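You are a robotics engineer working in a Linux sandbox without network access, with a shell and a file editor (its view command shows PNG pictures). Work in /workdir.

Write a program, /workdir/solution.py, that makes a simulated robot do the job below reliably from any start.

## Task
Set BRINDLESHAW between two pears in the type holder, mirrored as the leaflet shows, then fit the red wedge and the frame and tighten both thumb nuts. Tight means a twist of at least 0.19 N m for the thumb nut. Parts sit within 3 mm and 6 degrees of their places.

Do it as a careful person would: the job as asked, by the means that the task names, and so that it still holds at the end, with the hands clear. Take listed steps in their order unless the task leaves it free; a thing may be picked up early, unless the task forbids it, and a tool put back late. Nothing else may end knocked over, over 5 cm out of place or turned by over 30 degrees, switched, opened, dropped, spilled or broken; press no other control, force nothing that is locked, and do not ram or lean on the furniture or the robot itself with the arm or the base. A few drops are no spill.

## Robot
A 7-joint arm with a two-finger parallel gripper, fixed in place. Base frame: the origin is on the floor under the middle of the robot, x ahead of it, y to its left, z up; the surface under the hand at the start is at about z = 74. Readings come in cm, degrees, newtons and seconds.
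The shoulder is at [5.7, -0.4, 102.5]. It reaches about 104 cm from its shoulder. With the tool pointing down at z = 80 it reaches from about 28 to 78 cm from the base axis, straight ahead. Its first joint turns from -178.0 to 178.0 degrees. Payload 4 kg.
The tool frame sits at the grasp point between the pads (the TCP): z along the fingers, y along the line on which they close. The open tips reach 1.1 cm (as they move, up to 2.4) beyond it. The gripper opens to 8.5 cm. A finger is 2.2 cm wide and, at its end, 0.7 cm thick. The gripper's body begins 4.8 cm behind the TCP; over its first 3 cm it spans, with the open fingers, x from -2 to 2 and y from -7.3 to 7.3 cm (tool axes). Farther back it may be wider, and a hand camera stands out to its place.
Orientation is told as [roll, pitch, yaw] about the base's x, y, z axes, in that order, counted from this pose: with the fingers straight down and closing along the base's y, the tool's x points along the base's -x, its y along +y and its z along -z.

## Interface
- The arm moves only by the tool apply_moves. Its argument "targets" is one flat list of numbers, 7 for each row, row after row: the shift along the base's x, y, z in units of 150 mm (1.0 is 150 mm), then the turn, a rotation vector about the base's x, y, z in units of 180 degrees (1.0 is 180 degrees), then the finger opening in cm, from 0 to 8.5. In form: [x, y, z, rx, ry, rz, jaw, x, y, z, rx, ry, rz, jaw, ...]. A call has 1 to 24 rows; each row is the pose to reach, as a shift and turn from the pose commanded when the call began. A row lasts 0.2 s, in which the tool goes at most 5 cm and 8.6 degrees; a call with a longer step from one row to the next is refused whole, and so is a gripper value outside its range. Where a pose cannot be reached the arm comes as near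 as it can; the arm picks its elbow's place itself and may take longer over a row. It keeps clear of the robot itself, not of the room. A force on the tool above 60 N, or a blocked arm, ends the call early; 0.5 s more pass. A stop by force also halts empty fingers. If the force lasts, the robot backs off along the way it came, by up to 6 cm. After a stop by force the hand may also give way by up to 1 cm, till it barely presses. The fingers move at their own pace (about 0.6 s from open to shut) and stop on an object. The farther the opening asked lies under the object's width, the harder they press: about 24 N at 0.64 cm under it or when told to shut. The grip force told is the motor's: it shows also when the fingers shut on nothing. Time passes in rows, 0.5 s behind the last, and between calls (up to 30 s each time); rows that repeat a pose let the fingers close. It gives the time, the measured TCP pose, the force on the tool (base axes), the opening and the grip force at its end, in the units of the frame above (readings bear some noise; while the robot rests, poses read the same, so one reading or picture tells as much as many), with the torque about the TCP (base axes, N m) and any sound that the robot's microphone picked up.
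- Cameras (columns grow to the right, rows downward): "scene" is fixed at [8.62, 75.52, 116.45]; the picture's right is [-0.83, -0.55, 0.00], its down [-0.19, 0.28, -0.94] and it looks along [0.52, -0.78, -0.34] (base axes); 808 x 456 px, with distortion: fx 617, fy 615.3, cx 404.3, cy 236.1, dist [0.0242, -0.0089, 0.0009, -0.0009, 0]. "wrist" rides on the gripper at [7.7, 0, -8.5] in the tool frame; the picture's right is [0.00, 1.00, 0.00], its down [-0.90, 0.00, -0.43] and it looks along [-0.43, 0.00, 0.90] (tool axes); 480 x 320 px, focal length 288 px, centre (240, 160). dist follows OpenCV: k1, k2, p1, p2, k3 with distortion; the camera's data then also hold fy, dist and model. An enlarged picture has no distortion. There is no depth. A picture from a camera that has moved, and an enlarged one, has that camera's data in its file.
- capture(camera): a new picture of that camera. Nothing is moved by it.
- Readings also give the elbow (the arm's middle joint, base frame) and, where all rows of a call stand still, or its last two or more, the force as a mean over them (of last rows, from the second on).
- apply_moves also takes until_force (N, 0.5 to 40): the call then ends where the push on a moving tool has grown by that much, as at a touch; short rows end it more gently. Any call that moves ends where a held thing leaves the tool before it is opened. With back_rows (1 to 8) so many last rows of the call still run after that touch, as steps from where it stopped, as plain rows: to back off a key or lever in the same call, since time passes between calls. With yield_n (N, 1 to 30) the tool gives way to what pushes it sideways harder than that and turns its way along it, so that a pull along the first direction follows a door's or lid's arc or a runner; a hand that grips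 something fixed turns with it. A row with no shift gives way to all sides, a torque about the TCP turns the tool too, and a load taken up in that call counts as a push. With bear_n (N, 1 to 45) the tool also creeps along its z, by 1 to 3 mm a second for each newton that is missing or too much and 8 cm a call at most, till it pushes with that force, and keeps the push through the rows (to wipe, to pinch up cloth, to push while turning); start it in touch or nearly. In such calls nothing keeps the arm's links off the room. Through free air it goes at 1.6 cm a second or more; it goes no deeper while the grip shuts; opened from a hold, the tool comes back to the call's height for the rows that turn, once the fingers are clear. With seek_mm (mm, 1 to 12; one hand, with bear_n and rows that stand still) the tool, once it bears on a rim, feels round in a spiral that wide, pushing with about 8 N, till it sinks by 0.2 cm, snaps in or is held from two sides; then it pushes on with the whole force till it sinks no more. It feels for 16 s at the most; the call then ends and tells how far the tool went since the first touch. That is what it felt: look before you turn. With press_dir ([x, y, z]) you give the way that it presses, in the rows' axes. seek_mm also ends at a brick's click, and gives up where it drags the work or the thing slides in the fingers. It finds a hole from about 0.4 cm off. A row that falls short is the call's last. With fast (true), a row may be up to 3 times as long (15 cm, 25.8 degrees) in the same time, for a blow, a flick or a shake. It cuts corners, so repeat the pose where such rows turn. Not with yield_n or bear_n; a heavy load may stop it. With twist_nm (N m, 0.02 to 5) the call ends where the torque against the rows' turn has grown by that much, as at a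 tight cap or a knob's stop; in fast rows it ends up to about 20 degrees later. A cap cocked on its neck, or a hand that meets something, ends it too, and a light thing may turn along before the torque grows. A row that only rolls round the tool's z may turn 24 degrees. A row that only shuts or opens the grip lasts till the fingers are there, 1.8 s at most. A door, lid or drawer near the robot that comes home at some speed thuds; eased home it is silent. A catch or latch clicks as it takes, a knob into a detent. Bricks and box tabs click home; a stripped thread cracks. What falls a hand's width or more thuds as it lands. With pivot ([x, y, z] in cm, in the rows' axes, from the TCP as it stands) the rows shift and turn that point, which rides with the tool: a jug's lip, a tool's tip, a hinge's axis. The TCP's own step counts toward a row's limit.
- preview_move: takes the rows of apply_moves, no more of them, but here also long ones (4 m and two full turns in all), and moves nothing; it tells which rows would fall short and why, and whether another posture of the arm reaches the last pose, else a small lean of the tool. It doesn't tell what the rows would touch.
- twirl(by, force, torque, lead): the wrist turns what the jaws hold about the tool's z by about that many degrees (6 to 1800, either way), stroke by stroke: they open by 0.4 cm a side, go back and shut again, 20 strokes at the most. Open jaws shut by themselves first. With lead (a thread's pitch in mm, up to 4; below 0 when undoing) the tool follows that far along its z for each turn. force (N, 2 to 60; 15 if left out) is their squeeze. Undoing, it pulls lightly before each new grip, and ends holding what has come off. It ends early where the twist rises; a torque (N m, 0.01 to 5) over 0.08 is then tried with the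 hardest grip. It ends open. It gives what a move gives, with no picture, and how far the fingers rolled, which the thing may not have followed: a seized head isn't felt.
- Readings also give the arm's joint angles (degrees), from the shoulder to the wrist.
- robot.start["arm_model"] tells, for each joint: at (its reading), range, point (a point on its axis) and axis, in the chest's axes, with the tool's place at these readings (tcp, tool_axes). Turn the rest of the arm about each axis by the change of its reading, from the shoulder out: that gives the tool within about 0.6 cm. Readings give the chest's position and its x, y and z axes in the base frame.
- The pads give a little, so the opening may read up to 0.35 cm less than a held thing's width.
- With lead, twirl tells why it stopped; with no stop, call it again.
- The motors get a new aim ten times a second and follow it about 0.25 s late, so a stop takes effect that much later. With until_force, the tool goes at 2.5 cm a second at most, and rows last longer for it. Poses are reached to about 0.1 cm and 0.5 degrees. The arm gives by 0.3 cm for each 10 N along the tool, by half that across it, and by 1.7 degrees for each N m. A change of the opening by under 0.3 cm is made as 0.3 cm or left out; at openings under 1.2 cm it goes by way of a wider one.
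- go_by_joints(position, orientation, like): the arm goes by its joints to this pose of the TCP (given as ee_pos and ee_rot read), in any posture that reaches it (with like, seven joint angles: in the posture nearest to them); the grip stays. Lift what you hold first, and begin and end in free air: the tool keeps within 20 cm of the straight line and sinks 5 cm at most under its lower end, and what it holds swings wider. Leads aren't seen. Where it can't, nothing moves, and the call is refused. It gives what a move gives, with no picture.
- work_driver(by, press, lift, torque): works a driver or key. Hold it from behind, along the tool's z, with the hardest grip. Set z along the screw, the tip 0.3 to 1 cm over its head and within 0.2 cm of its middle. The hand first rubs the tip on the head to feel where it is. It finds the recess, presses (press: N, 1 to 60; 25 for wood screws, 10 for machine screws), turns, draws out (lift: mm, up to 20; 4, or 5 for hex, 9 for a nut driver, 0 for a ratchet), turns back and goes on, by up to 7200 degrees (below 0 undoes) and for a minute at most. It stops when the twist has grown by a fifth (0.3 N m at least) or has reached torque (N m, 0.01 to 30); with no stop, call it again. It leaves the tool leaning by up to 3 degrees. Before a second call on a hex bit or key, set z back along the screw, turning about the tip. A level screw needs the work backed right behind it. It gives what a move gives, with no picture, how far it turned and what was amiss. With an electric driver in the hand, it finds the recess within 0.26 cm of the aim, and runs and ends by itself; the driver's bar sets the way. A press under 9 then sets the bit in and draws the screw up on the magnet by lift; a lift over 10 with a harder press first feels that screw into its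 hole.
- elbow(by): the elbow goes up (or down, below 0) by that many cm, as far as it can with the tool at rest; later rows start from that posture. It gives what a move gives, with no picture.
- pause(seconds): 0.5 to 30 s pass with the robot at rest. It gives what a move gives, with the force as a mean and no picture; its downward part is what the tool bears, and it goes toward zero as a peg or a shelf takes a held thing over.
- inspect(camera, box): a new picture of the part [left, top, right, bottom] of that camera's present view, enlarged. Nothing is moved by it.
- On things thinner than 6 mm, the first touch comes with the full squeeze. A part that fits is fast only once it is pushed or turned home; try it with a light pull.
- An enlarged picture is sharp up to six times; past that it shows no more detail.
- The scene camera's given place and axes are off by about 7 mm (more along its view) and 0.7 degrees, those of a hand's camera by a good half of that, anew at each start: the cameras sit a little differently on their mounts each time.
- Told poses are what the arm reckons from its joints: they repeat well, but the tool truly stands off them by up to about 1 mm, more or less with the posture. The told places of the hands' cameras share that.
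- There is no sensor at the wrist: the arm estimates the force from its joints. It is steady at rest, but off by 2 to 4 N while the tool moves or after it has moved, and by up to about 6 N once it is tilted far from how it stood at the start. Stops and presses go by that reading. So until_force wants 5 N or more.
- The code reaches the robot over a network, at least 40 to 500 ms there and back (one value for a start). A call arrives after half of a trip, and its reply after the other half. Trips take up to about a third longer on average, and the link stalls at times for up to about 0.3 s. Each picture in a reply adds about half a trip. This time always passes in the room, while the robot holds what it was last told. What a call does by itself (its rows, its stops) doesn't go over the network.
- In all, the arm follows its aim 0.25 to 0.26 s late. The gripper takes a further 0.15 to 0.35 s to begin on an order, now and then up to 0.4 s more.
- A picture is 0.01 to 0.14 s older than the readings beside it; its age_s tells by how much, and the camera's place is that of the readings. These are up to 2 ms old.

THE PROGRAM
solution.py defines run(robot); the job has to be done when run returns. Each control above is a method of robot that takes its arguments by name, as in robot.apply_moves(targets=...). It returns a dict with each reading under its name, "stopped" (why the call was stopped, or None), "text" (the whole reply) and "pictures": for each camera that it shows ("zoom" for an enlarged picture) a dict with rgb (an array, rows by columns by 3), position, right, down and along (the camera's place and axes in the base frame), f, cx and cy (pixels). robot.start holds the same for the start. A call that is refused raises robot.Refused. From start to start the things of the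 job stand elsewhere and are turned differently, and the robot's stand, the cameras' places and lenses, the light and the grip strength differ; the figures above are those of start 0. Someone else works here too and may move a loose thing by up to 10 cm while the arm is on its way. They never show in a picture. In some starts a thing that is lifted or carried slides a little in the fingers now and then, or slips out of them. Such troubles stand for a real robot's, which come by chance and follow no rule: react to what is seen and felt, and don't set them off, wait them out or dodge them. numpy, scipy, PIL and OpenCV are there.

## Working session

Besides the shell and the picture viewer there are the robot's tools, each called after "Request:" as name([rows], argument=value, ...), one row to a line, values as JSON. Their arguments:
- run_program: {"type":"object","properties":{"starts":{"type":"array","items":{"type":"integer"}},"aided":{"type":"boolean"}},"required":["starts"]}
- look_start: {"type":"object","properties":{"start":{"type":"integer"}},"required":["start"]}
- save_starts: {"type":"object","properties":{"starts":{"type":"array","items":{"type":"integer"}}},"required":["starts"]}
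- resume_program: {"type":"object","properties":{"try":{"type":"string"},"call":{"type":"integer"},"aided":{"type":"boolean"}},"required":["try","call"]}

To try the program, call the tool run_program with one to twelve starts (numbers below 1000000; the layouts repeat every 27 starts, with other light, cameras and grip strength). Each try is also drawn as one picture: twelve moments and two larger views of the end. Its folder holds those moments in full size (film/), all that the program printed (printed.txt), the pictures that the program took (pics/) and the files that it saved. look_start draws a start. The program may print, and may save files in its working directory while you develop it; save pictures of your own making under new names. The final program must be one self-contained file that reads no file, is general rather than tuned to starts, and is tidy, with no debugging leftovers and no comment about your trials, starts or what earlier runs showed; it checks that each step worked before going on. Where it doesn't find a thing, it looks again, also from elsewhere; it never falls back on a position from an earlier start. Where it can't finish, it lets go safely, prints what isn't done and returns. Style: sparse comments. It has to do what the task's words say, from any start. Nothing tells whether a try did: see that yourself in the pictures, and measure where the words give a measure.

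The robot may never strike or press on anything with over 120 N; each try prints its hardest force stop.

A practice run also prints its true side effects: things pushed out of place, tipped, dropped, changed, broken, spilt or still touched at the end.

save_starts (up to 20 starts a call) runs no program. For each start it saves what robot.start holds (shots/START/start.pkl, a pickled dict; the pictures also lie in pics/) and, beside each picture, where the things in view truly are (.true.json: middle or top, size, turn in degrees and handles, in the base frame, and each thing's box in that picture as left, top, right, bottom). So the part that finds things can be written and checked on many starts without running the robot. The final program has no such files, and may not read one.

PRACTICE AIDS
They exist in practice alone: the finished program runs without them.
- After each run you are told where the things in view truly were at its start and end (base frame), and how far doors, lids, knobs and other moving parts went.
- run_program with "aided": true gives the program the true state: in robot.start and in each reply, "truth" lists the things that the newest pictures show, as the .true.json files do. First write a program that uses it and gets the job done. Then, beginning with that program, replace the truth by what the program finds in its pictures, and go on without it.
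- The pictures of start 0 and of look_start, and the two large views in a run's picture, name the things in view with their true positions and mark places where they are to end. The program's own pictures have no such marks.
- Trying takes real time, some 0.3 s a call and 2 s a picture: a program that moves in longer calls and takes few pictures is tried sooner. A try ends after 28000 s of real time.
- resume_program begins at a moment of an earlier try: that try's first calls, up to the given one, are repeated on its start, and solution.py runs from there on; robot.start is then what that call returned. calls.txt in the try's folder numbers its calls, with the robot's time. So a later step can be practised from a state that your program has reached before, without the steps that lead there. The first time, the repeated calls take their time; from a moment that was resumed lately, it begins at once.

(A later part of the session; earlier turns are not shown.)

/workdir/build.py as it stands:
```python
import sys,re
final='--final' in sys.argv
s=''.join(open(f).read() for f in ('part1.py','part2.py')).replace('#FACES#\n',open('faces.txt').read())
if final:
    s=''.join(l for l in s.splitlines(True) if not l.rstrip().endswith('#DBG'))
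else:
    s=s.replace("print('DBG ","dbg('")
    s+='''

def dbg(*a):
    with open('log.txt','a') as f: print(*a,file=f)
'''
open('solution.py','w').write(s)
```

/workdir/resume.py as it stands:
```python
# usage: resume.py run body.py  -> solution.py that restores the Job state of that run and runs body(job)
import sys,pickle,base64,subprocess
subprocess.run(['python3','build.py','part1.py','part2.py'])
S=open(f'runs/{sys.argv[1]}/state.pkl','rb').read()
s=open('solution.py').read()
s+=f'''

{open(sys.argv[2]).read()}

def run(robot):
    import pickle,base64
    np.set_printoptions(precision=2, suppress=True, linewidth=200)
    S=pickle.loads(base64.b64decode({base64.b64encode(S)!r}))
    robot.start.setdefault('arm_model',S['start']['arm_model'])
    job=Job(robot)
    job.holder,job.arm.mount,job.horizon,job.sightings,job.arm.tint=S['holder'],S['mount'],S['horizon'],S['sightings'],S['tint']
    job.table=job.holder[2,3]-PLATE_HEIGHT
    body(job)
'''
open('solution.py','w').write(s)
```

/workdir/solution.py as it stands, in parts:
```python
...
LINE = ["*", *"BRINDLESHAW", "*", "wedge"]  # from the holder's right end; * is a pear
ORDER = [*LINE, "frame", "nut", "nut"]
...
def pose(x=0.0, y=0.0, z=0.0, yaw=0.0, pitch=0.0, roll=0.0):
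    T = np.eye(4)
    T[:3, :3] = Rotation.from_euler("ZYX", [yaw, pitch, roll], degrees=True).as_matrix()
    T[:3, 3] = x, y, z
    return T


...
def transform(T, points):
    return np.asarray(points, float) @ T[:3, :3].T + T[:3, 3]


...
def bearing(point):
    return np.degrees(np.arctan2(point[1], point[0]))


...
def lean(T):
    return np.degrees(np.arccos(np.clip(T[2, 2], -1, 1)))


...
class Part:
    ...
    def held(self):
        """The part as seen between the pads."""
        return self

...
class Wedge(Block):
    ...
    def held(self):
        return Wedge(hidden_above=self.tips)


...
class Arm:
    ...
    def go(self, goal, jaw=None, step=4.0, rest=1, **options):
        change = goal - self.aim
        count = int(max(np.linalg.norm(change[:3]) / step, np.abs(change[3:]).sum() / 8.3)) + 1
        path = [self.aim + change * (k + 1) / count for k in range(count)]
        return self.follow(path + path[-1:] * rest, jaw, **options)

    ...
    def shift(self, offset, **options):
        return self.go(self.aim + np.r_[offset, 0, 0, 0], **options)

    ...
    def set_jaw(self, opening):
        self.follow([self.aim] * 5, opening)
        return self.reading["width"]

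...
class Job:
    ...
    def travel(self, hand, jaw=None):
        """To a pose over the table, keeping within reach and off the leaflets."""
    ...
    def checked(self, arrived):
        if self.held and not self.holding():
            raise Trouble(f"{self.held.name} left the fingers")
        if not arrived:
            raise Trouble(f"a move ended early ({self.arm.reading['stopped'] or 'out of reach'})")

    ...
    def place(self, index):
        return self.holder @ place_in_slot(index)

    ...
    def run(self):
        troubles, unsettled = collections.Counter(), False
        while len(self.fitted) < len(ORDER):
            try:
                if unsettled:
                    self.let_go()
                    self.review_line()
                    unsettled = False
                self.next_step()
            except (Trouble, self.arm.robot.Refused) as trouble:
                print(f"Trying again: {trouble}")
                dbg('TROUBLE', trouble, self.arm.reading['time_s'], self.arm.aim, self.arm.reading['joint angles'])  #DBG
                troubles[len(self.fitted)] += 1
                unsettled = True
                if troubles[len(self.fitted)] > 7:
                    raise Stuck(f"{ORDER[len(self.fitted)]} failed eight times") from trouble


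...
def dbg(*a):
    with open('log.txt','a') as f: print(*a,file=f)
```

Request:
run_program(starts=[5,11,13,14])

```text
start 5: the program ran to its end; ended at 1120 s after 480 calls; force stops 0; side effects: none; picture: runs/023_start5/film.png
truly, at the start (base frame, cm): pear ornament middle [52.7, 33.5, 75.6], turned 85.0 degrees; letter b type middle [56.4, 26.3, 75.6], turned -7.0 degrees; letter r type middle [59.4, -30.7, 75.6], turned -85.0 degrees; letter i type middle [47.3, 35.3, 75.6], turned -112.0 degrees; letter n type middle [66.6, -41.3, 75.6], turned 111.0 degrees; letter d type middle [45.5, 29.9, 75.6], turned -111.0 degrees; letter l type middle [60.2, -36.4, 75.6], turned 179.0 degrees; letter e type middle [65.8, -35.6, 75.6], turned -77.0 degrees; letter s type middle [51.0, 28.1, 75.6], turned -99.0 degrees; letter h type middle [59.9, 37.2, 75.6], turned -119.0 degrees; letter a type middle [49.1, 40.7, 75.6], turned 165.0 degrees; letter w type middle [54.5, 38.9, 75.6], turned -121.0 degrees; pear ornament middle [60.9, -42.0, 75.6], turned -79.0 degrees; locking wedge middle [54.5, -37.1, 75.4], turned 7.0 degrees; locking frame middle [67.4, 2.1, 75.7], turned -81.0 degrees; thumb nut middle [76.6, 17.3, 74.5], turned 22.0 degrees
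truly, at the end (base frame, cm): pear ornament middle [56.5, -9.8, 77.2], turned -90.0 degrees; letter b type middle [56.5, -8.3, 77.2], turned -90.0 degrees; letter r type middle [56.5, -6.7, 77.2], turned -90.0 degrees; letter i type middle [56.5, -5.5, 77.2], turned -90.0 degrees; letter n type middle [56.5, -4.3, 77.2], turned -90.0 degrees; letter d type middle [56.5, -2.8, 77.2], turned -90.0 degrees; letter l type middle [56.5, -1.3, 77.2], turned -90.0 degrees; letter e type middle [56.5, 0.1, 77.2], turned -90.0 degrees; letter s type middle [56.5, 1.6, 77.2], turned -90.0 degrees; letter h type middle [56.5, 3.1, 77.2], turned -90.0 degrees; letter a type middle [56.5, 4.7, 77.2], turned -90.0 degrees; letter w type middle [56.5, 6.6, 77.2], turned -90.0 degrees; pear ornament middle [56.5, 8.4, 77.2], turned -90.0 degrees; locking wedge middle [56.5, 9.7, 77.0], turned 90.0 degrees; locking frame middle [56.5, 0.0, 76.9], turned -90.0 degrees; thumb nut middle [56.5, -14.0, 77.7], turned -177.0 degrees
Trying again: nut left the fingers
Done: the line is set and wedged, the frame is on and both nuts are tightened.

start 11: the program ran to its end; ended at 1102 s after 476 calls; force stops 0; side effects: none; picture: runs/023_start11/film.png
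truly, at the start (base frame, cm): pear ornament middle [50.3, 28.5, 75.6], turned 80.0 degrees; letter b type middle [53.2, 21.0, 75.6], turned -13.0 degrees; letter r type middle [48.9, -32.8, 75.6], turned -67.0 degrees; letter i type middle [45.0, 30.7, 75.6], turned -118.0 degrees; letter n type middle [59.0, -40.6, 75.6], turned 130.0 degrees; letter d type middle [42.8, 25.5, 75.6], turned -116.0 degrees; letter l type middle [51.4, -37.9, 75.6], turned -163.0 degrees; letter e type middle [56.5, -35.4, 75.6], turned -58.0 degrees; letter s type middle [48.0, 23.2, 75.6], turned -104.0 degrees; letter h type middle [57.8, 31.4, 75.6], turned -125.0 degrees; letter a type middle [47.3, 36.0, 75.6], turned 160.0 degrees; letter w type middle [52.5, 33.7, 75.6], turned -127.0 degrees; pear ornament middle [53.9, -43.1, 75.6], turned -60.0 degrees; locking wedge middle [46.3, -40.4, 75.4], turned 26.0 degrees; locking frame middle [62.7, -4.2, 75.7], turned -90.0 degrees; thumb nut middle [68.3, 15.4, 74.5], turned -100.0 degrees
truly, at the end (base frame, cm): pear ornament middle [51.5, -14.7, 77.2], turned -90.0 degrees; letter b type middle [51.5, -13.2, 77.2], turned -90.0 degrees; letter r type middle [51.5, -11.7, 77.2], turned -90.0 degrees; letter i type middle [51.5, -10.4, 77.2], turned -90.0 degrees; letter n type middle [51.5, -9.2, 77.2], turned -90.0 degrees; letter d type middle [51.5, -7.7, 77.2], turned -90.0 degrees; letter l type middle [51.5, -6.2, 77.2], turned -90.0 degrees; letter e type middle [51.5, -4.9, 77.2], turned -90.0 degrees; letter s type middle [51.5, -3.4, 77.2], turned -90.0 degrees; letter h type middle [51.5, -1.9, 77.2], turned -90.0 degrees; letter a type middle [51.5, -0.3, 77.2], turned -90.0 degrees; letter w type middle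 [51.5, 1.7, 77.2], turned -90.0 degrees; pear ornament middle [51.5, 3.5, 77.2], turned -90.0 degrees; locking wedge middle [51.5, 4.8, 77.0], turned 90.0 degrees; locking frame middle [51.5, -5.1, 76.9], turned -90.0 degrees; thumb nut middle [51.5, -19.0, 77.7], turned -110.0 degrees
Trying again: E left the fingers
Done: the line is set and wedged, the frame is on and both nuts are tightened.

start 13: the program ran to its end; ended at 1283 s after 474 calls; force stops 0; side effects: none; picture: runs/023_start13/film.png
truly, at the start (base frame, cm): pear ornament middle [51.4, 34.6, 75.6], turned 122.0 degrees; letter b type middle [58.7, 31.1, 75.6], turned 30.0 degrees; letter r type middle [60.4, -28.7, 75.6], turned -90.0 degrees; letter i type middle [46.0, 32.7, 75.6], turned -75.0 degrees; letter n type middle [66.5, -39.9, 75.6], turned 106.0 degrees; letter d type middle [47.9, 27.3, 75.6], turned -73.0 degrees; letter l type middle [60.6, -34.4, 75.6], turned 174.0 degrees; letter e type middle [66.3, -34.2, 75.6], turned -82.0 degrees; letter s type middle [53.3, 29.2, 75.6], turned -61.0 degrees; letter h type middle [54.9, 41.9, 75.6], turned -82.0 degrees; letter a type middle [44.2, 38.1, 75.6], turned -157.0 degrees; letter w type middle [49.5, 40.0, 75.6], turned -84.0 degrees; pear ornament middle [60.8, -40.1, 75.6], turned -84.0 degrees; locking wedge middle [54.9, -34.6, 75.4], turned 2.0 degrees; locking frame middle [67.8, 0.3, 75.7], turned -85.0 degrees; thumb nut middle [75.7, 13.3, 74.5], turned -113.0 degrees
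truly, at the end (base frame, cm): pear ornament middle [56.5, -9.8, 77.2], turned -90.0 degrees; letter b type middle [56.5, -8.3, 77.2], turned -90.0 degrees; letter r type middle [56.5, -6.7, 77.2], turned -90.0 degrees; letter i type middle [56.5, -5.5, 77.2], turned -90.0 degrees; letter n type middle [56.5, -4.3, 77.2], turned -90.0 degrees; letter d type middle [56.5, -2.7, 77.2], turned -90.0 degrees; letter l type middle [56.5, -1.3, 77.2], turned -90.0 degrees; letter e type middle [56.5, 0.1, 77.2], turned -90.0 degrees; letter s type middle [56.5, 1.6, 77.2], turned -90.0 degrees; letter h type middle [56.5, 3.1, 77.2], turned -90.0 degrees; letter a type middle [56.5, 4.7, 77.2], turned -90.0 degrees; letter w type middle [56.5, 6.6, 77.2], turned -90.0 degrees; pear ornament middle [56.5, 8.4, 77.2], turned -90.0 degrees; locking wedge middle [56.5, 9.7, 77.0], turned 90.0 degrees; locking frame middle [56.6, 0.0, 76.9], turned -90.0 degrees; thumb nut middle [56.5, 14.0, 77.7], turned 33.0 degrees
Done: the line is set and wedged, the frame is on and both nuts are tightened.

start 14: the program ran to its end; ended at 1499 s after 634 calls; force stops 0; side effects: none; picture: runs/023_start14/film.png
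truly, at the start (base frame, cm): pear ornament middle [64.9, 26.2, 75.6], turned 100.0 degrees; letter b type middle [70.2, 20.2, 75.6], turned 8.0 degrees; letter r type middle [60.1, -41.1, 75.6], turned -106.0 degrees; letter i type middle [59.2, 26.5, 75.6], turned -97.0 degrees; letter n type middle [62.9, -53.5, 75.6], turned 90.0 degrees; letter d type middle [58.9, 20.8, 75.6], turned -96.0 degrees; letter l type middle [58.7, -46.6, 75.6], turned 157.0 degrees; letter e type middle [64.2, -48.0, 75.6], turned -98.0 degrees; letter s type middle [64.5, 20.5, 75.6], turned -84.0 degrees; letter h type middle [70.9, 31.6, 75.6], turned -104.0 degrees; letter a type middle [59.5, 32.2, 75.6], turned -180.0 degrees; letter w type middle [65.2, 31.9, 75.6], turned -106.0 degrees; pear ornament middle [57.3, -52.2, 75.6], turned -100.0 degrees; locking wedge middle [53.2, -45.3, 75.4], turned -14.0 degrees; locking frame middle [72.3, -16.1, 75.7], turned -96.0 degrees; thumb nut middle [70.9, 5.1, 74.5], turned -61.0 degrees
truly, at the end (base frame, cm): pear ornament middle [61.5, -19.7, 77.2], turned -90.0 degrees; letter b type middle [61.5, -18.2, 77.2], turned -90.0 degrees; letter r type middle [61.5, -16.6, 77.2], turned -90.0 degrees; letter i type middle [61.5, -15.4, 77.2], turned -90.0 degrees; letter n type middle [61.5, -14.2, 77.2], turned -90.0 degrees; letter d type middle [61.5, -12.7, 77.2], turned -90.0 degrees; letter l type middle [61.5, -11.2, 77.2], turned -90.0 degrees; letter e type middle [61.5, -9.8, 77.2], turned -90.0 degrees; letter s type middle [61.5, -8.3, 77.2], turned -90.0 degrees; letter h type middle [61.5, -6.8, 77.2], turned -90.0 degrees; letter a type middle [61.5, -5.3, 77.2], turned -90.0 degrees; letter w type middle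 [61.5, -3.3, 77.2], turned -90.0 degrees; pear ornament middle [61.5, -1.4, 77.2], turned -90.0 degrees; locking wedge middle [61.5, -0.2, 77.0], turned -90.0 degrees; locking frame middle [61.6, -10.0, 76.9], turned -90.0 degrees; thumb nut middle [61.5, -24.0, 77.7], turned -3.0 degrees
Trying again: N left the fingers
Trying again: E left the fingers
Trying again: E left the fingers
Trying again: * left the fingers
Trying again: * left the fingers
Done: the line is set and wedged, the frame is on and both nuts are tightened.
```

```bash
cd /workdir && for s in 5 11 13 14; do echo == $s; grep -E "TROUBLE|BLOCKED|frame sits|frame blocked|twirl|resting|way up|failed|not seen|SLID|candidates|calibrated|nut " runs/023_start$s/log.txt | cut -c1-220; done
```

```text
== 5
calibrated 10 0.9951876804619827
way up [2.72 0.95]
way up [1.25 2.53]
way up [ 1.27 12.88]
held wedge [-0.27  0.03  0.05 -0.07  2.68  0.01] 0.79 tight 0.65 SLID 549.8
BLOCKED
held frame [ 0.02  0.04  0.15 -0.17 -0.91 -0.14] 0.94 tight 0.89 SLID 583.0
frame sits [-0.09 -0.01 -0.04 -0.1  -0.88  0.  ] 0.9276094276094277
examine nut [76.58 17.26 73.98  0.   -0.    0.  ] 1.0
gripped nut 2.56 22.5 [ 76.07  17.14  76.77 192.7   25.5    0.  ] [1.1, 1.3, -1.1] 610.3
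held nut [-0.05 -0.02  0.06 -0.    0.05  0.01] 0.84 tight 0.79  614.9
examine nut [45.   -0.12 73.99  0.   -0.    0.  ] 0.95
gripped nut 2.56 22.9 [ 45.    -0.12  76.62 179.85   0.     0.  ] [1.1, 0.7, -0.9] 635.5
TROUBLE nut left the fingers 637.1 [ 44.99  -0.08  82.04 179.9    0.2    0.1 ] [-17.2, 32.7, -23.6, 114.8, 21.5, 36.6, -20.7]
examine nut [44.76  0.5  73.98  0.   -0.    0.  ] 0.95
gripped nut 2.48 22.3 [ 44.76   0.5   76.61 180.64   0.     0.  ] [0.7, -0.1, -0.8] 648.1
held nut [-0.09  0.02  0.08 -0.    0.15  0.04] 0.93 tight 0.88  653.1
nut [ 0.04  0.01  0.53  0.    0.01 -0.12] 0.99
twirl {'by': 1080, 'force': 15, 'torque': 0.15, 'lead': 1.0} 820.0 None [ 56.47 -14.06  80.11 -33.9    0.1   -0.5 ]
nut [ 0.03 -0.03  0.36  0.    0.06  0.15] 0.93
twirl {'by': 1080, 'force': 15, 'torque': 0.15, 'lead': 1.0} 720.0 None [ 56.41 -14.04  80.01 -33.8    0.     0.2 ]
nut [ 0.02 -0.01  0.17  0.    0.01  0.15] 0.91
twirl {'by': 1080, 'force': 15, 'torque': 0.15, 'lead': 1.0} 399.0 the twist at the wrist rose to the torque asked for [ 56.47 -14.06  79.8  144.1   -0.9    0.7 ]
nut [ 0.01 -0.01  0.02  0.    0.2  -0.27] 0.76
twirl {'by': 120, 'force': 60, 'torque': 0.4} 120.0 None [ 56.43 -14.07  79.72  24.    -0.3    0.  ]
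twirl {'by': 90, 'force': 60, 'torque': 0.22} 21.0 the twist at the wrist rose to the torque asked for [ 56.39 -14.07  79.8    2.     0.1   -0.1 ]
examine nut [75.8  -3.94 73.98  0.   -0.    0.  ] 1.0
gripped nut 2.48 22.3 [ 75.8   -3.94  76.61 177.02   0.     0.  ] [0.7, 0.8, -0.6] 883.5
held nut [-0.1  -0.06  0.01 -0.   -0.03  0.01] 0.96 tight 0.91  889.3
nut [ 0.03 -0.    0.57  0.   -0.1   0.07] 1.0
twirl {'by': 1080, 'force': 15, 'torque': 0.15, 'lead': 1.0} 820.0 None [56.44 14.   80.2  -5.4  -0.5  -0.5 ]
nut [ 0.02 -0.01  0.34  0.    0.03  0.08] 0.96
twirl {'by': 1080, 'force': 15, 'torque': 0.15, 'lead': 1.0} 900.0 None [56.48 13.94 79.96 -5.7  -0.6   0.2 ]
nut [ 0.04 -0.01  0.09  0.    0.07 -0.01] 0.96
twirl {'by': 1080, 'force': 15, 'torque': 0.15, 'lead': 1.0} 219.0 the twist at the wrist rose to the torque asked for [ 56.42  13.96  79.8  175.2   -0.9    0.  ]
nut [-0.01  0.    0.02  0.   -0.05 -0.1 ] 0.79
twirl {'by': 120, 'force': 60, 'torque': 0.4} 120.0 None [56.47 13.95 79.8  55.2  -0.2  -0.2 ]
twirl {'by': 90, 'force': 60, 'torque': 0.22} 78.0 the twist at the wrist rose to the torque asked for [56.51 13.95 79.73 30.7  -0.1   0.2 ]
== 11
calibrated 10 0.9913294797687862
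way up [2.86 1.31]
TROUBLE E left the fingers 315.6 [ 46.42  -8.12  82.61 277.4   -0.3    0.2 ] [-23.8, 32.8, -17.7, 110.6, 15.7, 38.6, 93.9]
not seen from above E [46.42 -8.12 73.97  0.   -0.    0.  ]
resting [(175, [1, 0, 0]), (153, [1, 0, 0]), (88, [-1, 0, 0]), (87, [-1, 0, 0]), (-6, [0, 0, -1]), (-6, [0, 0, -1]), (-76, [0, 0, -1]), (-76, [0, 0, -1])]
way up [ 1.51 12.83]
frame sits [-0.01  0.03 -0.04  0.03 -0.91  0.  ] 0.9141414141414141
examine nut [68.33 15.44 73.99  0.   -0.    0.  ] 1.0
gripped nut 2.48 20.6 [ 68.33  15.44  76.62 222.73   0.     0.  ] [-0.4, 1.2, 2.6] 638.3
held nut [-0.03 -0.02  0.    0.   -0.14 -0.08] 0.91 tight 0.86  642.8
nut [ 0.02 -0.03  0.58  0.    0.19  0.05] 1.0
twirl {'by': 1080, 'force': 15, 'torque': 0.15, 'lead': 1.0} 830.0 None [ 51.49 -18.95  80.09 -50.4   -0.3   -0.4 ]
nut [-0.   -0.06  0.33  0.   -0.19  0.27] 0.98
twirl {'by': 1080, 'force': 15, 'torque': 0.15, 'lead': 1.0} 900.0 None [ 51.49 -18.95  79.92 -50.6   -0.1   -0.2 ]
nut [-0.   -0.05  0.11  0.   -0.07  0.2 ] 0.99
twirl {'by': 1080, 'force': 15, 'torque': 0.15, 'lead': 1.0} 245.0 the twist at the wrist rose to the torque asked for [ 51.49 -18.89  79.8  102.9   -0.1    0.3 ]
nut [ 0.04 -0.03  0.02  0.    0.04  0.01] 0.99
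twirl {'by': 120, 'force': 60, 'torque': 0.4} 120.0 None [ 51.56 -19.    79.83 -16.9    0.    -0.1 ]
twirl {'by': 90, 'force': 60, 'torque': 0.22} 17.0 the twist at the wrist rose to the torque asked for [ 51.57 -19.03  79.73 -38.8    0.     0.  ]
examine nut [ 68.23 -28.06  73.99   0.    -0.     0.  ] 1.0
gripped nut 2.59 25.1 [ 68.23 -28.06  76.62 127.65   0.     0.  ] [-1.5, 0.2, 2.9] 880.3
held nut [-0.03  0.1   0.05  0.    0.33 -0.09] 1.01 tight 0.96  887.7
nut [ 0.   -0.03  0.57  0.    0.16  0.12] 0.99
twirl {'by': 1080, 'force': 15, 'torque': 0.15, 'lead': 1.0} 830.0 None [ 51.54   9.03  80.07 -20.2    0.2    0.2 ]
nut [-0.02 -0.04  0.33  0.    0.05  0.36] 0.99
twirl {'by': 1080, 'force': 15, 'torque': 0.15, 'lead': 1.0} 900.0 None [ 51.45   9.03  79.85 -20.7    0.4    0.5 ]
nut [-0.02 -0.05  0.09  0.   -0.    0.38] 1.0
twirl {'by': 1080, 'force': 15, 'torque': 0.15, 'lead': 1.0} 219.0 the twist at the wrist rose to the torque asked for [ 51.5    9.04  79.76 174.7    0.2    0.1 ]
nut [-0.03 -0.01  0.01  0.   -0.17 -0.39] 0.76
twirl {'by': 120, 'force': 60, 'torque': 0.4} 120.0 None [51.5   9.05 79.79 54.9  -0.2  -0.3 ]
twirl {'by': 90, 'force': 60, 'torque': 0.22} 1.0 the twist at the wrist rose to the torque asked for [51.42  8.93 79.75 53.8   0.3   0.4 ]
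== 13
calibrated 10 0.9825750242013552
way up [1.11 2.83]
way up [2.81 1.52]
candidates E None [('E', [66.2, -34.2]), ('fallen', [66.9, -40.0]), ('fallen', [49.6, 39.8])]
way up [ 1.38 12.75]
frame sits [-0.17  0.02 -0.03 -0.03 -1.48  0.  ] 0.9107744107744108
examine nut [ 76.62 -23.07  74.01   0.    -0.     0.  ] 0.93
gripped nut 2.49 37.9 [ 76.11 -22.91  76.8  163.24  25.5    0.  ] [0.4, -1.3, 0.8] 774.4
held nut [ 0.08  0.01 -0.01 -0.    0.08  0.02] 0.67 tight 0.62  780.3
examine nut [44.99 -0.11 74.05  0.   -0.    0.  ] 0.95
gripped nut 2.61 38.3 [ 44.99  -0.11  76.68 179.86   0.     0.  ] [0.1, 1.2, 1.4] 806.5
held nut [ 0.07  0.03 -0.02  0.    0.37  0.08] 0.88 tight 0.83  812.2
nut [ 0.01 -0.01  0.55 -0.   -0.1   0.16] 0.9
twirl {'by': 1080, 'force': 15, 'torque': 0.15, 'lead': 1.0} 820.0 None [ 56.45 -14.05  80.09 -34.1   -0.1    0.5 ]
nut [-0.02 -0.01  0.34 -0.    0.05  0.3 ] 0.77
twirl {'by': 1080, 'force': 15, 'torque': 0.15, 'lead': 1.0} 900.0 None [ 56.43 -14.04  79.88 -34.4    0.     0.8 ]
nut [-0.01 -0.02  0.11 -0.   -0.14  0.15] 0.78
twirl {'by': 1080, 'force': 15, 'torque': 0.15, 'lead': 1.0} 220.0 the twist at the wrist rose to the torque asked for [ 56.52 -14.05  79.87 145.2    0.     0.3 ]
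nut [ 0.03 -0.    0.04  0.    0.17 -0.35] 0.79
twirl {'by': 120, 'force': 60, 'torque': 0.4} 11.0 the twist at the wrist rose to the torque asked for [ 56.47 -13.98  79.77 122.9   -0.2   -0.1 ]
examine nut [75.63 13.29 74.02  0.   -0.    0.  ] 0.94
gripped nut 2.55 38.1 [ 75.63  13.29  76.65 129.96   0.     0.  ] [-1.1, 0.8, 0.8] 1038.7
held nut [-0.02 -0.01 -0.03  0.    0.21  0.03] 0.88 tight 0.83  1047.1
nut [ 0.01 -0.01  0.55  0.    0.06  0.26] 0.92
twirl {'by': 1080, 'force': 15, 'torque': 0.15, 'lead': 1.0} 820.0 None [56.52 13.96 80.12 -6.   -0.5   0.3 ]
nut [-0.02 -0.01  0.33  0.   -0.26  0.22] 0.82
twirl {'by': 1080, 'force': 15, 'torque': 0.15, 'lead': 1.0} 720.0 None [56.48 13.97 79.94 -5.9   0.3   0.4 ]
nut [-0.02 -0.01  0.14 -0.   -0.12  0.32] 0.86
twirl {'by': 1080, 'force': 15, 'torque': 0.15, 'lead': 1.0} 399.0 the twist at the wrist rose to the torque asked for [ 56.44  14.    79.76 177.6    0.8    0.4 ]
nut [-0.02  0.02  0.05 -0.    0.03 -0.1 ] 0.97
twirl {'by': 120, 'force': 60, 'torque': 0.4} 120.0 None [56.49 14.   79.74 49.4  -0.3  -0.1 ]
twirl {'by': 90, 'force': 60, 'torque': 0.22} 2.0 the twist at the wrist rose to the torque asked for [56.5  13.99 79.78 32.3   0.1   0.  ]
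== 14
calibrated 10 0.9732313575525813
way up [2.46 1.  ]
way up [1.36 2.57]
TROUBLE N left the fingers 271.3 [ 50.46 -10.08  82.59 169.     0.3    0.2 ] [5.0, 37.0, 26.7, 103.2, -22.3, 44.8, 22.0]
way up [2.46 1.28]
TROUBLE E left the fingers 404.0 [ 63.78 -47.91  82.64 171.5   25.3   -0.1 ] [-50.4, 59.3, -10.9, 57.1, -8.6, 44.2, 43.1]
TROUBLE E left the fingers 426.5 [ 58.52 -34.51  82.68 196.8   25.4    0.5 ] [-57.6, 50.6, -25.0, 81.9, -4.3, 36.8, 63.3]
not seen from above E [ 58.52 -34.51  73.95   0.    -0.     0.  ]
resting [(187, [-1, 0, 0]), (133, [-1, 0, 0]), (56, [1, 0, 0]), (54, [1, 0, 0]), (25, [0, -1, 0]), (24, [0, 1, 0]), (23, [0, 1, 0]), (-28, [0, -1, 0])]
way up [ 1.43 12.57]
TROUBLE * left the fingers 776.3 [ 51.9   -2.07  82.59 121.5    0.    -0.2 ] [17.1, 38.0, 30.2, 102.5, -25.6, 46.3, -32.6]
not seen from above * [51.9  -2.07 73.95  0.   -0.    0.  ]
TROUBLE * left the fingers 808.5 [ 51.2   -8.    82.23 141.7    0.1    0.  ] [4.7, 37.2, 22.4, 102.4, -19.3, 44.1, -10.8]
not seen from above * [51.2  -8.   73.95  0.   -0.    0.  ]
resting [(144, [1, 0, 0]), (67, [1, 0, 0]), (62, [0, 1, 0]), (61, [0, -1, 0]), (61, [-1, 0, 0]), (60, [0, 1, 0]), (60, [-1, 0, 0]), (59, [0, -1, 0])]
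frame sits [-0.03  0.06 -0.06 -0.09 -0.39  0.  ] 0.9057239057239057
examine nut [70.89  5.21 74.    0.   -0.    0.  ] 1.0
gripped nut 2.57 26.2 [ 70.89   5.21  76.63 184.2    0.     0.  ] [-0.7, 0.2, 1.8] 998.4
held nut [ 0.06  0.05  0.    0.    0.2  -0.03] 0.87 tight 0.82  1003.4
nut [ 0.05 -0.01  0.54  0.    0.27  0.11] 0.91
twirl {'by': 1080, 'force': 15, 'torque': 0.15, 'lead': 1.0} 810.0 None [ 61.52 -23.95  80.05 -31.6    0.2    0.5 ]
nut [ 0.02 -0.02  0.35  0.    0.11  0.61] 0.86
twirl {'by': 1080, 'force': 15, 'torque': 0.15, 'lead': 1.0} 900.0 None [ 61.55 -23.95  79.85 -31.9   -0.2   -0.2 ]
nut [ 0.01 -0.04  0.1   0.    0.06  0.49] 0.83
twirl {'by': 1080, 'force': 15, 'torque': 0.15, 'lead': 1.0} 245.0 the twist at the wrist rose to the torque asked for [ 61.48 -23.95  79.7  141.7    0.2   -0.3 ]
nut [ 0.03 -0.02  0.02  0.   -0.09 -0.36] 0.8
twirl {'by': 120, 'force': 60, 'torque': 0.4} 120.0 None [ 61.58 -23.93  79.71  21.6   -0.3    0.  ]
twirl {'by': 90, 'force': 60, 'torque': 0.22} 22.0 the twist at the wrist rose to the torque asked for [ 61.45 -23.96  79.76  -4.9   -0.1   -0.1 ]
examine nut [ 80.14 -21.48  74.02   0.    -0.     0.  ] 0.94
gripped nut 2.48 26.1 [ 79.63 -21.35  76.82 164.99  25.5    0.  ] [-0.2, -1.4, 3.3] 1238.9
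held nut [-0.15  0.1  -0.07  0.36 12.4   3.91] 0.48 tight 0.43 SLID 1244.3
examine nut [50.02 -9.9  73.98  0.   -0.    0.  ] 0.99
gripped nut 2.6 26.6 [ 50.02  -9.9   76.61 168.81   0.     0.  ] [-1.3, -0.1, 1.5] 1265.3
held nut [ 0.15  0.03 -0.02  0.    0.27 -0.06] 0.86 tight 0.81  1271.4
nut [-0.   -0.    0.57  0.    0.27  0.01] 0.88
twirl {'by': 1080, 'force': 15, 'torque': 0.15, 'lead': 1.0} 810.0 None [61.46  4.08 80.11 -6.6  -0.5   0.2 ]
nut [-0.   -0.02  0.32  0.    0.26  0.47] 0.8
twirl {'by': 1080, 'force': 15, 'torque': 0.15, 'lead': 1.0} 900.0 None [61.48  4.06 79.92 -7.5  -0.5   0.6 ]
nut [-0.01 -0.03  0.07  0.    0.17  0.32] 0.85
twirl {'by': 1080, 'force': 15, 'torque': 0.15, 'lead': 1.0} 245.0 the twist at the wrist rose to the torque asked for [ 61.48   4.07  79.76 148.    -0.2    0.2 ]
nut [-0.03  0.02  0.01  0.    0.06 -0.38] 0.79
twirl {'by': 120, 'force': 60, 'torque': 0.4} 120.0 None [61.48  4.04 79.76 27.9  -0.2   0.  ]
twirl {'by': 90, 'force': 60, 'torque': 0.22} 22.0 the twist at the wrist rose to the torque asked for [61.41  4.07 79.7   2.7   0.1   0.1 ]
```

View /workdir/runs/023_start14/film.png

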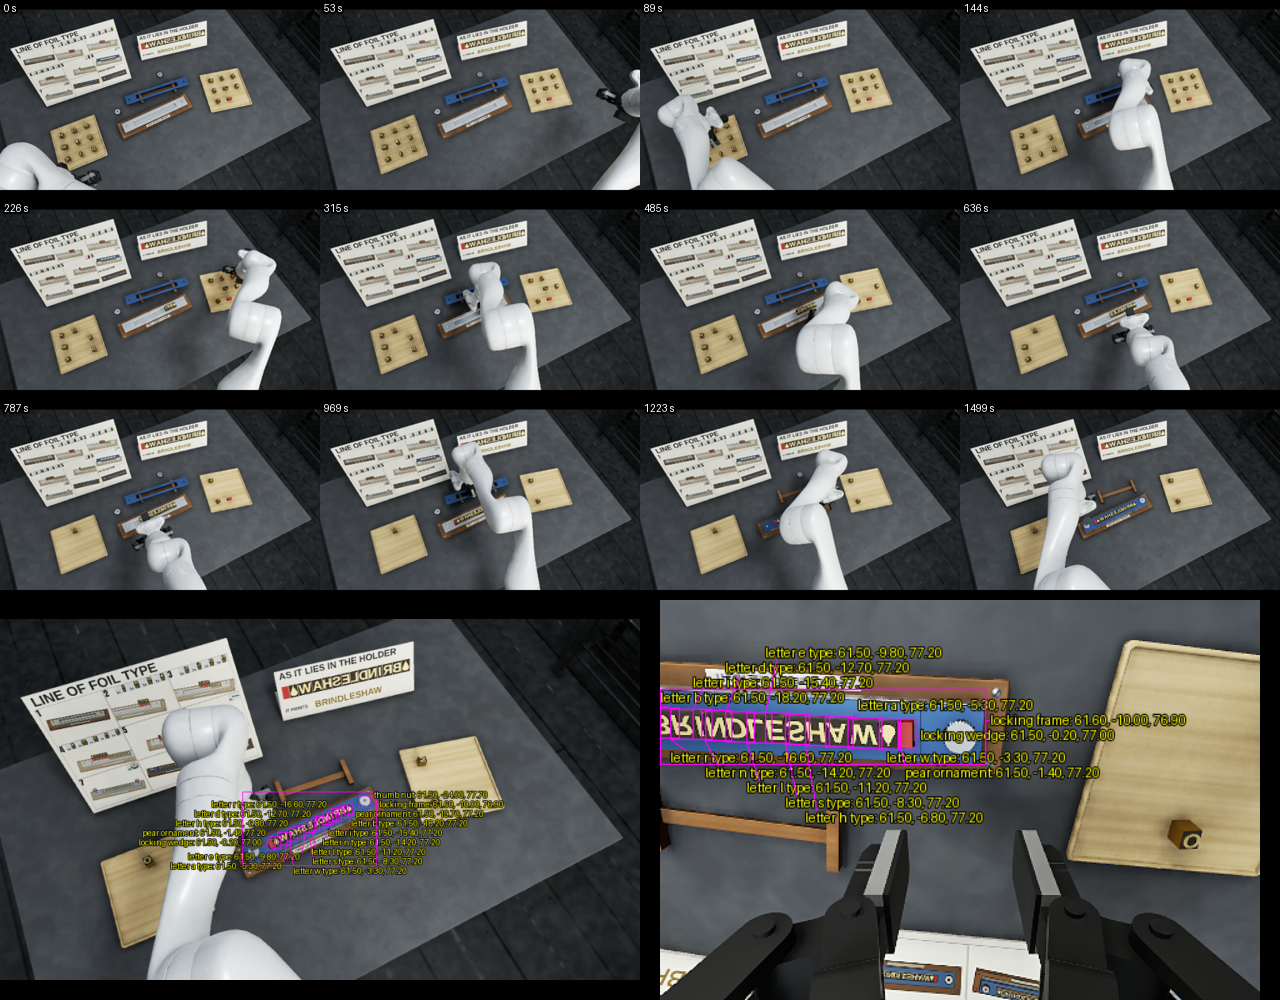

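```bash
cd /workdir && grep -n -E "^set \*|gripped wedge|gripped frame|gripped nut" runs/023_start13/log.txt; grep -B3 -A3 "gripped wedge" runs/023_start13/log.txt; awk '{print}' runs/023_start13/calls.txt | sed -n 385,425p | cut -c1-150
```

```text
18:set * [-0.03  0.04  0.    0.24 -0.    0.  ] 1.0
179:set * [-0.06 -0.02  0.    0.35 -0.    0.  ] 1.0
184:gripped wedge 2.0 39.0 [ 55.74 -34.63  77.85 181.63   0.     0.  ] [-1.9, -0.2, 1.6] 697.0
195:gripped frame 4.61 37.9 [ 67.36   3.8   77.7  275.12  -0.01   0.89] [-1.8, -0.1, 1.2] 735.7
218:gripped nut 2.49 37.9 [ 76.11 -22.91  76.8  163.24  25.5    0.  ] [0.4, -1.3, 0.8] 774.4
226:gripped nut 2.61 38.3 [ 44.99  -0.11  76.68 179.86   0.     0.  ] [0.1, 1.2, 1.4] 806.5
244:gripped nut 2.55 38.1 [ 75.63  13.29  76.65 129.96   0.     0.  ] [-1.1, 0.8, 0.8] 1038.7
crowding [0.1  0.1  0.1  0.23 0.27 0.1  0.21]
examine wedge [  54.94  -34.65   74.6  -178.37   -0.      0.  ] 1.0
crowding [0.1  0.1  0.1  0.2  0.21 0.1  0.17]
gripped wedge 2.0 39.0 [ 55.74 -34.63  77.85 181.63   0.     0.  ] [-1.9, -0.2, 1.6] 697.0
held wedge [-0.06 -0.02  0.04 -0.27  1.18  0.04] 0.85 tight 0.8  704.6
 bring 2.9 True [ 0.    0.01  2.86 -0.22  0.08  0.14] [-1.4, 0.0, 1.7]
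 bring 1.0 True [-0.02  0.02  0.97 -0.22  0.08  0.04] [-1.7, 0.6, 1.0]
385 742.0 s apply_moves
386 742.5 s inspect
387 744.1 s apply_moves
388 744.5 s inspect
389 746.1 s apply_moves
390 746.6 s inspect
391 748.2 s apply_moves
392 748.7 s inspect
393 753.4 s apply_moves
394 755.8 s apply_moves
395 757.3 s apply_moves
396 761.4 s apply_moves
397 761.9 s capture
398 765.0 s apply_moves
399 765.5 s inspect
400 767.9 s apply_moves
401 768.3 s inspect
402 769.9 s apply_moves
403 772.0 s apply_moves
404 774.4 s apply_moves
405 776.4 s apply_moves
406 780.3 s apply_moves
407 780.7 s inspect
408 784.1 s apply_moves
409 787.0 s apply_moves
410 789.3 s apply_moves
411 791.3 s apply_moves
412 795.2 s apply_moves
413 796.5 s elbow
414 796.9 s inspect
415 799.4 s apply_moves
416 799.9 s inspect
417 801.5 s apply_moves
418 803.6 s apply_moves
419 806.5 s apply_moves
420 808.4 s apply_moves
421 812.2 s apply_moves
422 812.6 s inspect
423 815.2 s apply_moves
424 818.0 s apply_moves
425 820.7 s apply_moves
```

```bash
cd /workdir && sed -n 352,385p runs/023_start13/calls.txt | tr '\n' ';'
cat > tmp/inject.py <<'E'
def restore(job, n):
    for i, name in enumerate(ORDER[:n]):
        job.fitted.append((name, job.place(i) if i < len(LINE) else job.holder))
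    job.sightings = [s for s in job.sightings if s[0] not in ORDER[:n]]

def inject(job, plan):
    carry = job.carry
    def dropping(T):
        k = len(job.fitted)
        if plan.get(k) and job.held.top_edges is not None and lean(job.grip) < 5:
            x, y, z, yaw, pitch, roll = plan[k].pop(0)
            p = transform(job.holder, [x, y, 0])
            job.travel(pose(p[0], p[1], 85, bearing(p) + yaw))
            job.arm.go(np.r_[p[:2], 85, job.arm.aim[3], pitch, roll])
            job.arm.go(np.r_[p[:2], z, job.arm.aim[3:]])
            dbg('INJECT', job.held.name, job.arm.aim, job.arm.reading['time_s'])
            job.arm.set_jaw(job.held_width + 3); job.arm.shift([0, 0, 5]); job.arm.set_jaw(0.0); job.arm.set_jaw(0.0)
            job.checked(True)
        carry(T)
    job.carry = dropping
E
cat tmp/inject.py > tmp/body.py; cat >> tmp/body.py <<'E'
def body(job):
    restore(job, 13)
    inject(job, {13: [(5, -10, 79, 270, 70, 0), (-3, -9, 83, 200, 40, 30), (0, -10, 83, 90, 60, 0), (-8, -12, 84, 230, 10, 50),
                 (27, -4, 83, 230, 50, 0), (-8, -4.5, 84, 300, 30, 0)]})
    ORDER[14:] = []
    job.run()
E
python3 resume.py 023_start13 tmp/body.py; sed -i 's/troubles\[len(self.fitted)\] > 7/troubles[len(self.fitted)] > 15/' solution.py
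```

```text
352 677.3 s apply_moves;353 679.2 s apply_moves;354 679.7 s inspect;355 684.9 s apply_moves;356 686.8 s elbow;357 687.2 s inspect;358 690.4 s apply_moves;359 690.8 s inspect;360 692.5 s apply_moves;361 694.6 s apply_moves;362 697.0 s apply_moves;363 698.9 s apply_moves;364 702.9 s apply_moves;365 704.6 s apply_moves;366 705.0 s inspect;367 707.0 s apply_moves;368 708.9 s apply_moves;369 711.1 s apply_moves;370 712.4 s apply_moves;371 714.5 s apply_moves;372 717.1 s apply_moves;373 719.0 s apply_moves;374 719.4 s inspect;375 724.0 s apply_moves;376 724.4 s inspect;377 729.1 s apply_moves;378 729.6 s inspect;379 731.2 s apply_moves;380 733.4 s apply_moves;381 735.7 s apply_moves;382 737.4 s apply_moves;383 739.4 s apply_moves;384 739.8 s inspect;385 742.0 s apply_moves;
```

Request:
resume_program(try="023_start13", call=356)

```text
start 13: the program ran to its end; ended at 1736 s after 478 calls; force stops 0; side effects: none; picture: runs/024_start13/film.png
truly, at the start (base frame, cm): pear ornament middle [51.4, 34.6, 75.6], turned 122.0 degrees; letter b type middle [58.7, 31.1, 75.6], turned 30.0 degrees; letter r type middle [60.4, -28.7, 75.6], turned -90.0 degrees; letter i type middle [46.0, 32.7, 75.6], turned -75.0 degrees; letter n type middle [66.5, -39.9, 75.6], turned 106.0 degrees; letter d type middle [47.9, 27.3, 75.6], turned -73.0 degrees; letter l type middle [60.6, -34.4, 75.6], turned 174.0 degrees; letter e type middle [66.3, -34.2, 75.6], turned -82.0 degrees; letter s type middle [53.3, 29.2, 75.6], turned -61.0 degrees; letter h type middle [54.9, 41.9, 75.6], turned -82.0 degrees; letter a type middle [44.2, 38.1, 75.6], turned -157.0 degrees; letter w type middle [49.5, 40.0, 75.6], turned -84.0 degrees; pear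 ornament middle [60.8, -40.1, 75.6], turned -84.0 degrees; locking wedge middle [54.9, -34.6, 75.4], turned 2.0 degrees; locking frame middle [67.8, 0.3, 75.7], turned -85.0 degrees; thumb nut middle [75.7, 13.3, 74.5], turned -113.0 degrees
truly, at the end (base frame, cm): pear ornament middle [56.5, -9.8, 77.2], turned -90.0 degrees; letter b type middle [56.5, -8.3, 77.2], turned -90.0 degrees; letter r type middle [56.5, -6.7, 77.2], turned -90.0 degrees; letter i type middle [56.5, -5.5, 77.2], turned -90.0 degrees; letter n type middle [56.5, -4.3, 77.2], turned -90.0 degrees; letter d type middle [56.5, -2.7, 77.2], turned -90.0 degrees; letter l type middle [56.5, -1.3, 77.2], turned -90.0 degrees; letter e type middle [56.5, 0.1, 77.2], turned -90.0 degrees; letter s type middle [56.5, 1.6, 77.2], turned -90.0 degrees; letter h type middle [56.5, 3.1, 77.2], turned -90.0 degrees; letter a type middle [56.5, 4.7, 77.2], turned -90.0 degrees; letter w type middle [56.5, 6.6, 77.2], turned -90.0 degrees; pear ornament middle [56.5, 8.4, 77.2], turned -90.0 degrees; locking wedge middle [56.5, 9.7, 77.0], turned 90.0 degrees; locking frame middle [67.8, 0.3, 75.7], turned -85.0 degrees; thumb nut middle [75.7, 13.3, 74.5], turned -113.0 degrees
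Trying again: wedge left the fingers
Trying again: wedge left the fingers
Trying again: wedge left the fingers
Trying again: wedge left the fingers
Trying again: wedge left the fingers
Trying again: the fingers did not close on the fallen wedge
Trying again: wedge left the fingers
```

```bash
cd /workdir && grep -v -E "^ bring|crowding|elbow" runs/024_start13/log.txt | cut -c1-200
```

```text
examine wedge [  54.94  -34.63   74.56 -178.41   -0.      0.  ] 1.0
gripped wedge 2.0 38.3 [ 55.74 -34.61  77.82 181.59   0.     0.  ] [-1.7, -0.6, 2.8] 699.4
INJECT wedge [ 46.43  -5.04  79.   263.81  70.     0.  ] 709.2
TROUBLE wedge left the fingers 718.0 [ 46.43  -5.04  84.   263.81  70.     0.  ] [-70.3, 74.7, -49.8, 92.2, -11.6, 65.3, 125.3]
set * [-0.06  0.02  0.    0.24 -0.    0.  ] 1.0
fallen [ 46.33  -5.13  73.98 174.29  -0.     0.  ] 2.034203567504883 1.1356848716735841
fallen [ 46.33  -5.15  73.98 173.66  -0.     0.  ] 1.9948217582702639 1.1058478069305422
resting [(233, [0, 0, -1]), (232, [0, 0, -1]), (211, [0, 0, 1]), (209, [0, 0, 1]), (109, [-1, 0, 0]), (108, [-1, 0, 0]), (104, [1, 0, 0]), (104, [1, 0, 0])]
gripped wedge 1.07 23.5 [ 47.53  -5.23  76.75 173.66 -20.     0.  ] [-2.1, 0.1, 0.5] 769.3
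fallen [44.82 -0.14 73.98 90.   -0.    0.  ] 2.0300000000000002 1.12
resting [(341, [1, 0, 0]), (341, [1, 0, 0]), (205, [0, 0, 1]), (205, [0, 0, 1]), (124, [-1, 0, 0]), (124, [-1, 0, 0]), (120, [0, 0, -1]), (120, [0, 0, -1])]
gripped wedge 1.07 30.0 [ 44.86   1.09  76.75 270.   -20.     0.  ] [0.2, -0.1, 0.3] 833.6
fallen [44.88 -0.04 73.98 90.   -0.    0.  ] 2.0300000000000002 1.1900000000000002
resting [(291, [0, 0, 1]), (291, [0, 0, 1]), (138, [1, 0, 0]), (138, [1, 0, 0]), (126, [-1, 0, 0]), (126, [-1, 0, 0]), (92, [0, 0, -1]), (91, [0, 0, -1])]
examine wedge [ 45.04  -0.05  74.21 179.88  -0.     0.  ] 0.99
examine wedge [ 45.02  -0.06  74.23 179.89  -0.     0.  ] 1.0
gripped wedge 2.0 38.7 [ 44.22  -0.06  77.49 179.89   0.     0.  ] [-0.1, 0.0, 0.7] 903.5
INJECT wedge [ 47.43   2.96  83.   203.3   35.8   26.7 ] 914.2
TROUBLE wedge left the fingers 922.9 [ 47.43   2.96  88.   203.3   35.8   26.7 ] [-26.0, 63.1, -87.2, 143.3, 106.8, 97.7, -103.4]
set * [-0.06  0.01  0.    0.28 -0.    0.  ] 1.0
fallen [47.45 -5.15 73.98 90.   -0.    0.  ] 2.1 1.1900000000000002
fallen [47.45 -5.11 73.98 90.   -0.    0.  ] 2.1 1.1900000000000002
fetch fallen 2.0 38.0 [ 47.45  -5.11  76.52 180.     0.     0.  ]
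fallen [44.95 -0.07 73.98 90.   -0.    0.  ] 2.0300000000000002 1.1900000000000002
resting [(231, [1, 0, 0]), (231, [1, 0, 0]), (127, [0, 0, 1]), (127, [0, 0, 1]), (87, [0, 0, -1]), (87, [0, 0, -1]), (52, [-1, 0, 0]), (52, [-1, 0, 0])]
gripped wedge 1.13 20.9 [ 45.02   1.11  76.75 270.   -20.     0.  ] [-2.4, -1.7, 0.8] 1008.6
fallen [44.74 -0.11 73.98 90.   -0.    0.  ] 2.0300000000000002 1.12
resting [(311, [0, 0, 1]), (311, [0, 0, 1]), (151, [1, 0, 0]), (151, [1, 0, 0]), (115, [0, 0, -1]), (112, [0, 0, -1]), (104, [-1, 0, 0]), (103, [-1, 0, 0])]
examine wedge [ 44.92  -0.09  74.23 179.83  -0.     0.  ] 0.97
examine wedge [ 44.87  -0.09  74.26 179.77  -0.     0.  ] 0.97
gripped wedge 2.0 38.6 [ 44.07  -0.08  77.51 179.77   0.     0.  ] [-1.3, 0.7, -0.1] 1078.5
INJECT wedge [46.43 -0.04 83.   89.95 60.    0.  ] 1088.1
TROUBLE wedge left the fingers 1096.5 [46.43 -0.04 88.   89.95 60.    0.  ] [40.8, 49.1, 11.7, 99.0, 41.3, 75.0, -147.2]
set * [-0.06  0.01  0.    0.15 -0.    0.  ] 1.0
fallen [46.44 -0.66 73.98  6.34 -0.    0.  ] 2.0643935775756836 2.0257424926757817
fallen [46.45 -0.66 73.98  7.13 -0.    0.  ] 2.049594306945801 2.032229423522949
resting [(215, [0, 1, 0]), (215, [0, 1, 0]), (60, [-1, 0, 0]), (60, [-1, 0, 0]), (14, [1, 0, 0]), (13, [1, 0, 0]), (-18, [0, 1, 0]), (-18, [0, 1, 0])]
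gripped wedge 2.0 38.7 [ 46.34   0.5   76.74 277.13 -20.     0.  ] [0.2, -0.2, 1.4] 1150.9
fallen [ 44.85  -0.12  73.98 180.    -0.     0.  ] 2.0300000000000002 1.12
resting [(265, [0, 0, 1]), (265, [0, 0, 1]), (126, [-1, 0, 0]), (126, [-1, 0, 0]), (105, [1, 0, 0]), (105, [1, 0, 0]), (71, [0, 0, -1]), (71, [0, 0, -1])]
examine wedge [ 44.83   0.07  74.24 -89.53  -0.     0.  ] 0.97
gripped wedge 2.0 39.0 [ 44.82   0.87  77.5  270.47   0.     0.  ] [-2.5, 0.9, 1.5] 1221.9
INJECT wedge [ 44.44   7.96  84.   240.16  10.    50.  ] 1234.1
TROUBLE wedge left the fingers 1243.2 [ 44.44   7.96  89.   240.16  10.    50.  ] [-1.3, 61.2, -78.9, 144.1, 97.5, 109.0, -83.8]
set * [-0.05  0.01  0.    0.25 -0.    0.  ] 1.0
fallen [ 47.27   5.64  73.98 153.43  -0.     0.  ] 2.1674317169189457 1.1969782638549806
fallen [ 47.31   5.63  73.98 153.43  -0.     0.  ] 2.0735167503356937 1.1969782638549806
fallen [ 47.3    5.67  73.98 151.39  -0.     0.  ] 2.0923524284362793 1.187321767807007
resting [(332, [-1, 0, 0]), (332, [-1, 0, 0]), (172, [0, 0, 1]), (172, [0, 0, 1]), (125, [1, 0, 0]), (125, [1, 0, 0]), (68, [0, 0, -1]), (68, [0, 0, -1])]
gripped wedge 1.07 27.3 [ 48.38   5.11  76.75 151.39 -20.     0.  ] [-0.4, 0.1, 0.5] 1300.3
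fallen [44.84 -0.12 73.98 90.   -0.    0.  ] 2.0300000000000002 1.12
resting [(281, [0, 0, 1]), (281, [0, 0, 1]), (113, [1, 0, 0]), (112, [1, 0, 0]), (107, [-1, 0, 0]), (107, [-1, 0, 0]), (86, [0, 0, -1]), (85, [0, 0, -1])]
examine wedge [ 45.02  -0.16  74.26 179.72  -0.     0.  ] 1.0
examine wedge [ 44.98  -0.13  74.23 179.67  -0.     0.  ] 0.99
gripped wedge 2.0 39.4 [ 44.18  -0.13  77.48 179.67   0.     0.  ] [-0.6, -0.2, 1.5] 1375.6
INJECT wedge [ 52.41 -27.04  83.   202.71  50.     0.  ] 1384.4
TROUBLE wedge left the fingers 1392.8 [ 52.41 -27.04  88.   202.71  50.     0.  ] [-95.2, 66.1, -70.4, 106.4, 28.7, 23.0, 52.8]
set * [-0.06  0.    0.    0.23 -0.    0.  ] 1.0
fallen [ 51.85 -26.38  73.98  26.57  -0.     0.  ] 2.042211894989014 1.9796020507812502
fetch fallen 0.72 0.0 [ 51.4  -26.65  78.25 206.6   25.6    0.1 ]
TROUBLE the fingers did not close on the fallen wedge 1415.6 [ 51.4  -26.65  78.25 206.6   25.6    0.1 ] [-70.8, 53.8, -42.9, 101.4, 21.4, 26.0, 52.6]
set * [-0.08  0.02  0.    0.2  -0.    0.  ] 1.0
fallen [ 51.86 -26.39  73.98  26.57  -0.     0.  ] 2.042212028503418 1.979601917266846
fetch fallen 2.0 38.4 [ 51.83 -26.35  77.49 116.4    0.1   -0.1 ]
fallen [44.86 -0.11 73.98 90.   -0.    0.  ] 2.0300000000000002 1.9600000000000002
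resting [(287, [0, -1, 0]), (287, [0, -1, 0]), (90, [-1, 0, 0]), (90, [-1, 0, 0]), (72, [1, 0, 0]), (70, [1, 0, 0]), (37, [0, 1, 0]), (35, [0, 1, 0])]
gripped wedge 2.0 39.0 [ 46.08  -0.08  76.74 180.   -20.     0.  ] [-0.8, -1.3, 1.4] 1495.9
fallen [ 44.86  -0.13  73.98 180.    -0.     0.  ] 2.1 1.12
resting [(263, [0, 0, 1]), (263, [0, 0, 1]), (171, [-1, 0, 0]), (171, [-1, 0, 0]), (163, [1, 0, 0]), (163, [1, 0, 0]), (76, [0, 0, -1]), (76, [0, 0, -1])]
examine wedge [ 44.91   0.03  74.23 -90.39  -0.     0.  ] 0.93
gripped wedge 2.0 38.6 [ 44.91   0.83  77.49 269.61   0.     0.  ] [-0.5, 0.4, 1.2] 1570.6
INJECT wedge [ 51.94   7.96  84.   308.71  30.     0.  ] 1578.1
TROUBLE wedge left the fingers 1587.0 [ 51.94   7.96  89.   308.71  30.     0.  ] [-35.1, 65.5, -73.3, 77.4, 32.1, 82.9, 96.9]
set * [-0.08  0.02  0.    0.21 -0.    0.  ] 1.0
fallen [45.06  5.62 73.98 30.96 -0.    0.  ] 2.086823196411133 2.0147939109802246
fallen [44.91  5.54 73.98 31.61 -0.    0.  ] 2.0465026473999024 2.028159103393555
fallen [44.92  5.53 73.98 30.96 -0.    0.  ] 2.050808620452881 2.0267988586425782
resting [(204, [0, -1, 0]), (204, [0, -1, 0]), (75, [-1, 0, 0]), (74, [-1, 0, 0]), (27, [0, 1, 0]), (27, [0, 1, 0]), (19, [1, 0, 0]), (18, [1, 0, 0])]
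gripped wedge 2.0 38.6 [ 45.57   4.55  76.74 120.96 -20.     0.  ] [-0.6, -0.4, 2.8] 1638.2
fallen [ 44.78  -0.09  73.98 180.    -0.     0.  ] 2.1 1.12
resting [(310, [0, 0, 1]), (310, [0, 0, 1]), (181, [-1, 0, 0]), (181, [-1, 0, 0]), (174, [1, 0, 0]), (174, [1, 0, 0]), (59, [0, 0, -1]), (59, [0, 0, -1])]
examine wedge [44.82  0.07 74.24 89.15 -0.    0.  ] 0.92
gripped wedge 2.0 38.6 [ 44.83   0.87  77.49 269.15   0.     0.  ] [-2.0, 1.0, -0.8] 1714.9
held wedge [-0.07 -0.    0.04 -0.21  1.44  0.03] 0.87 tight 0.82  1720.7
set wedge [ 0.16  0.02  0.    0.26 -0.    0.  ] 0.98
```

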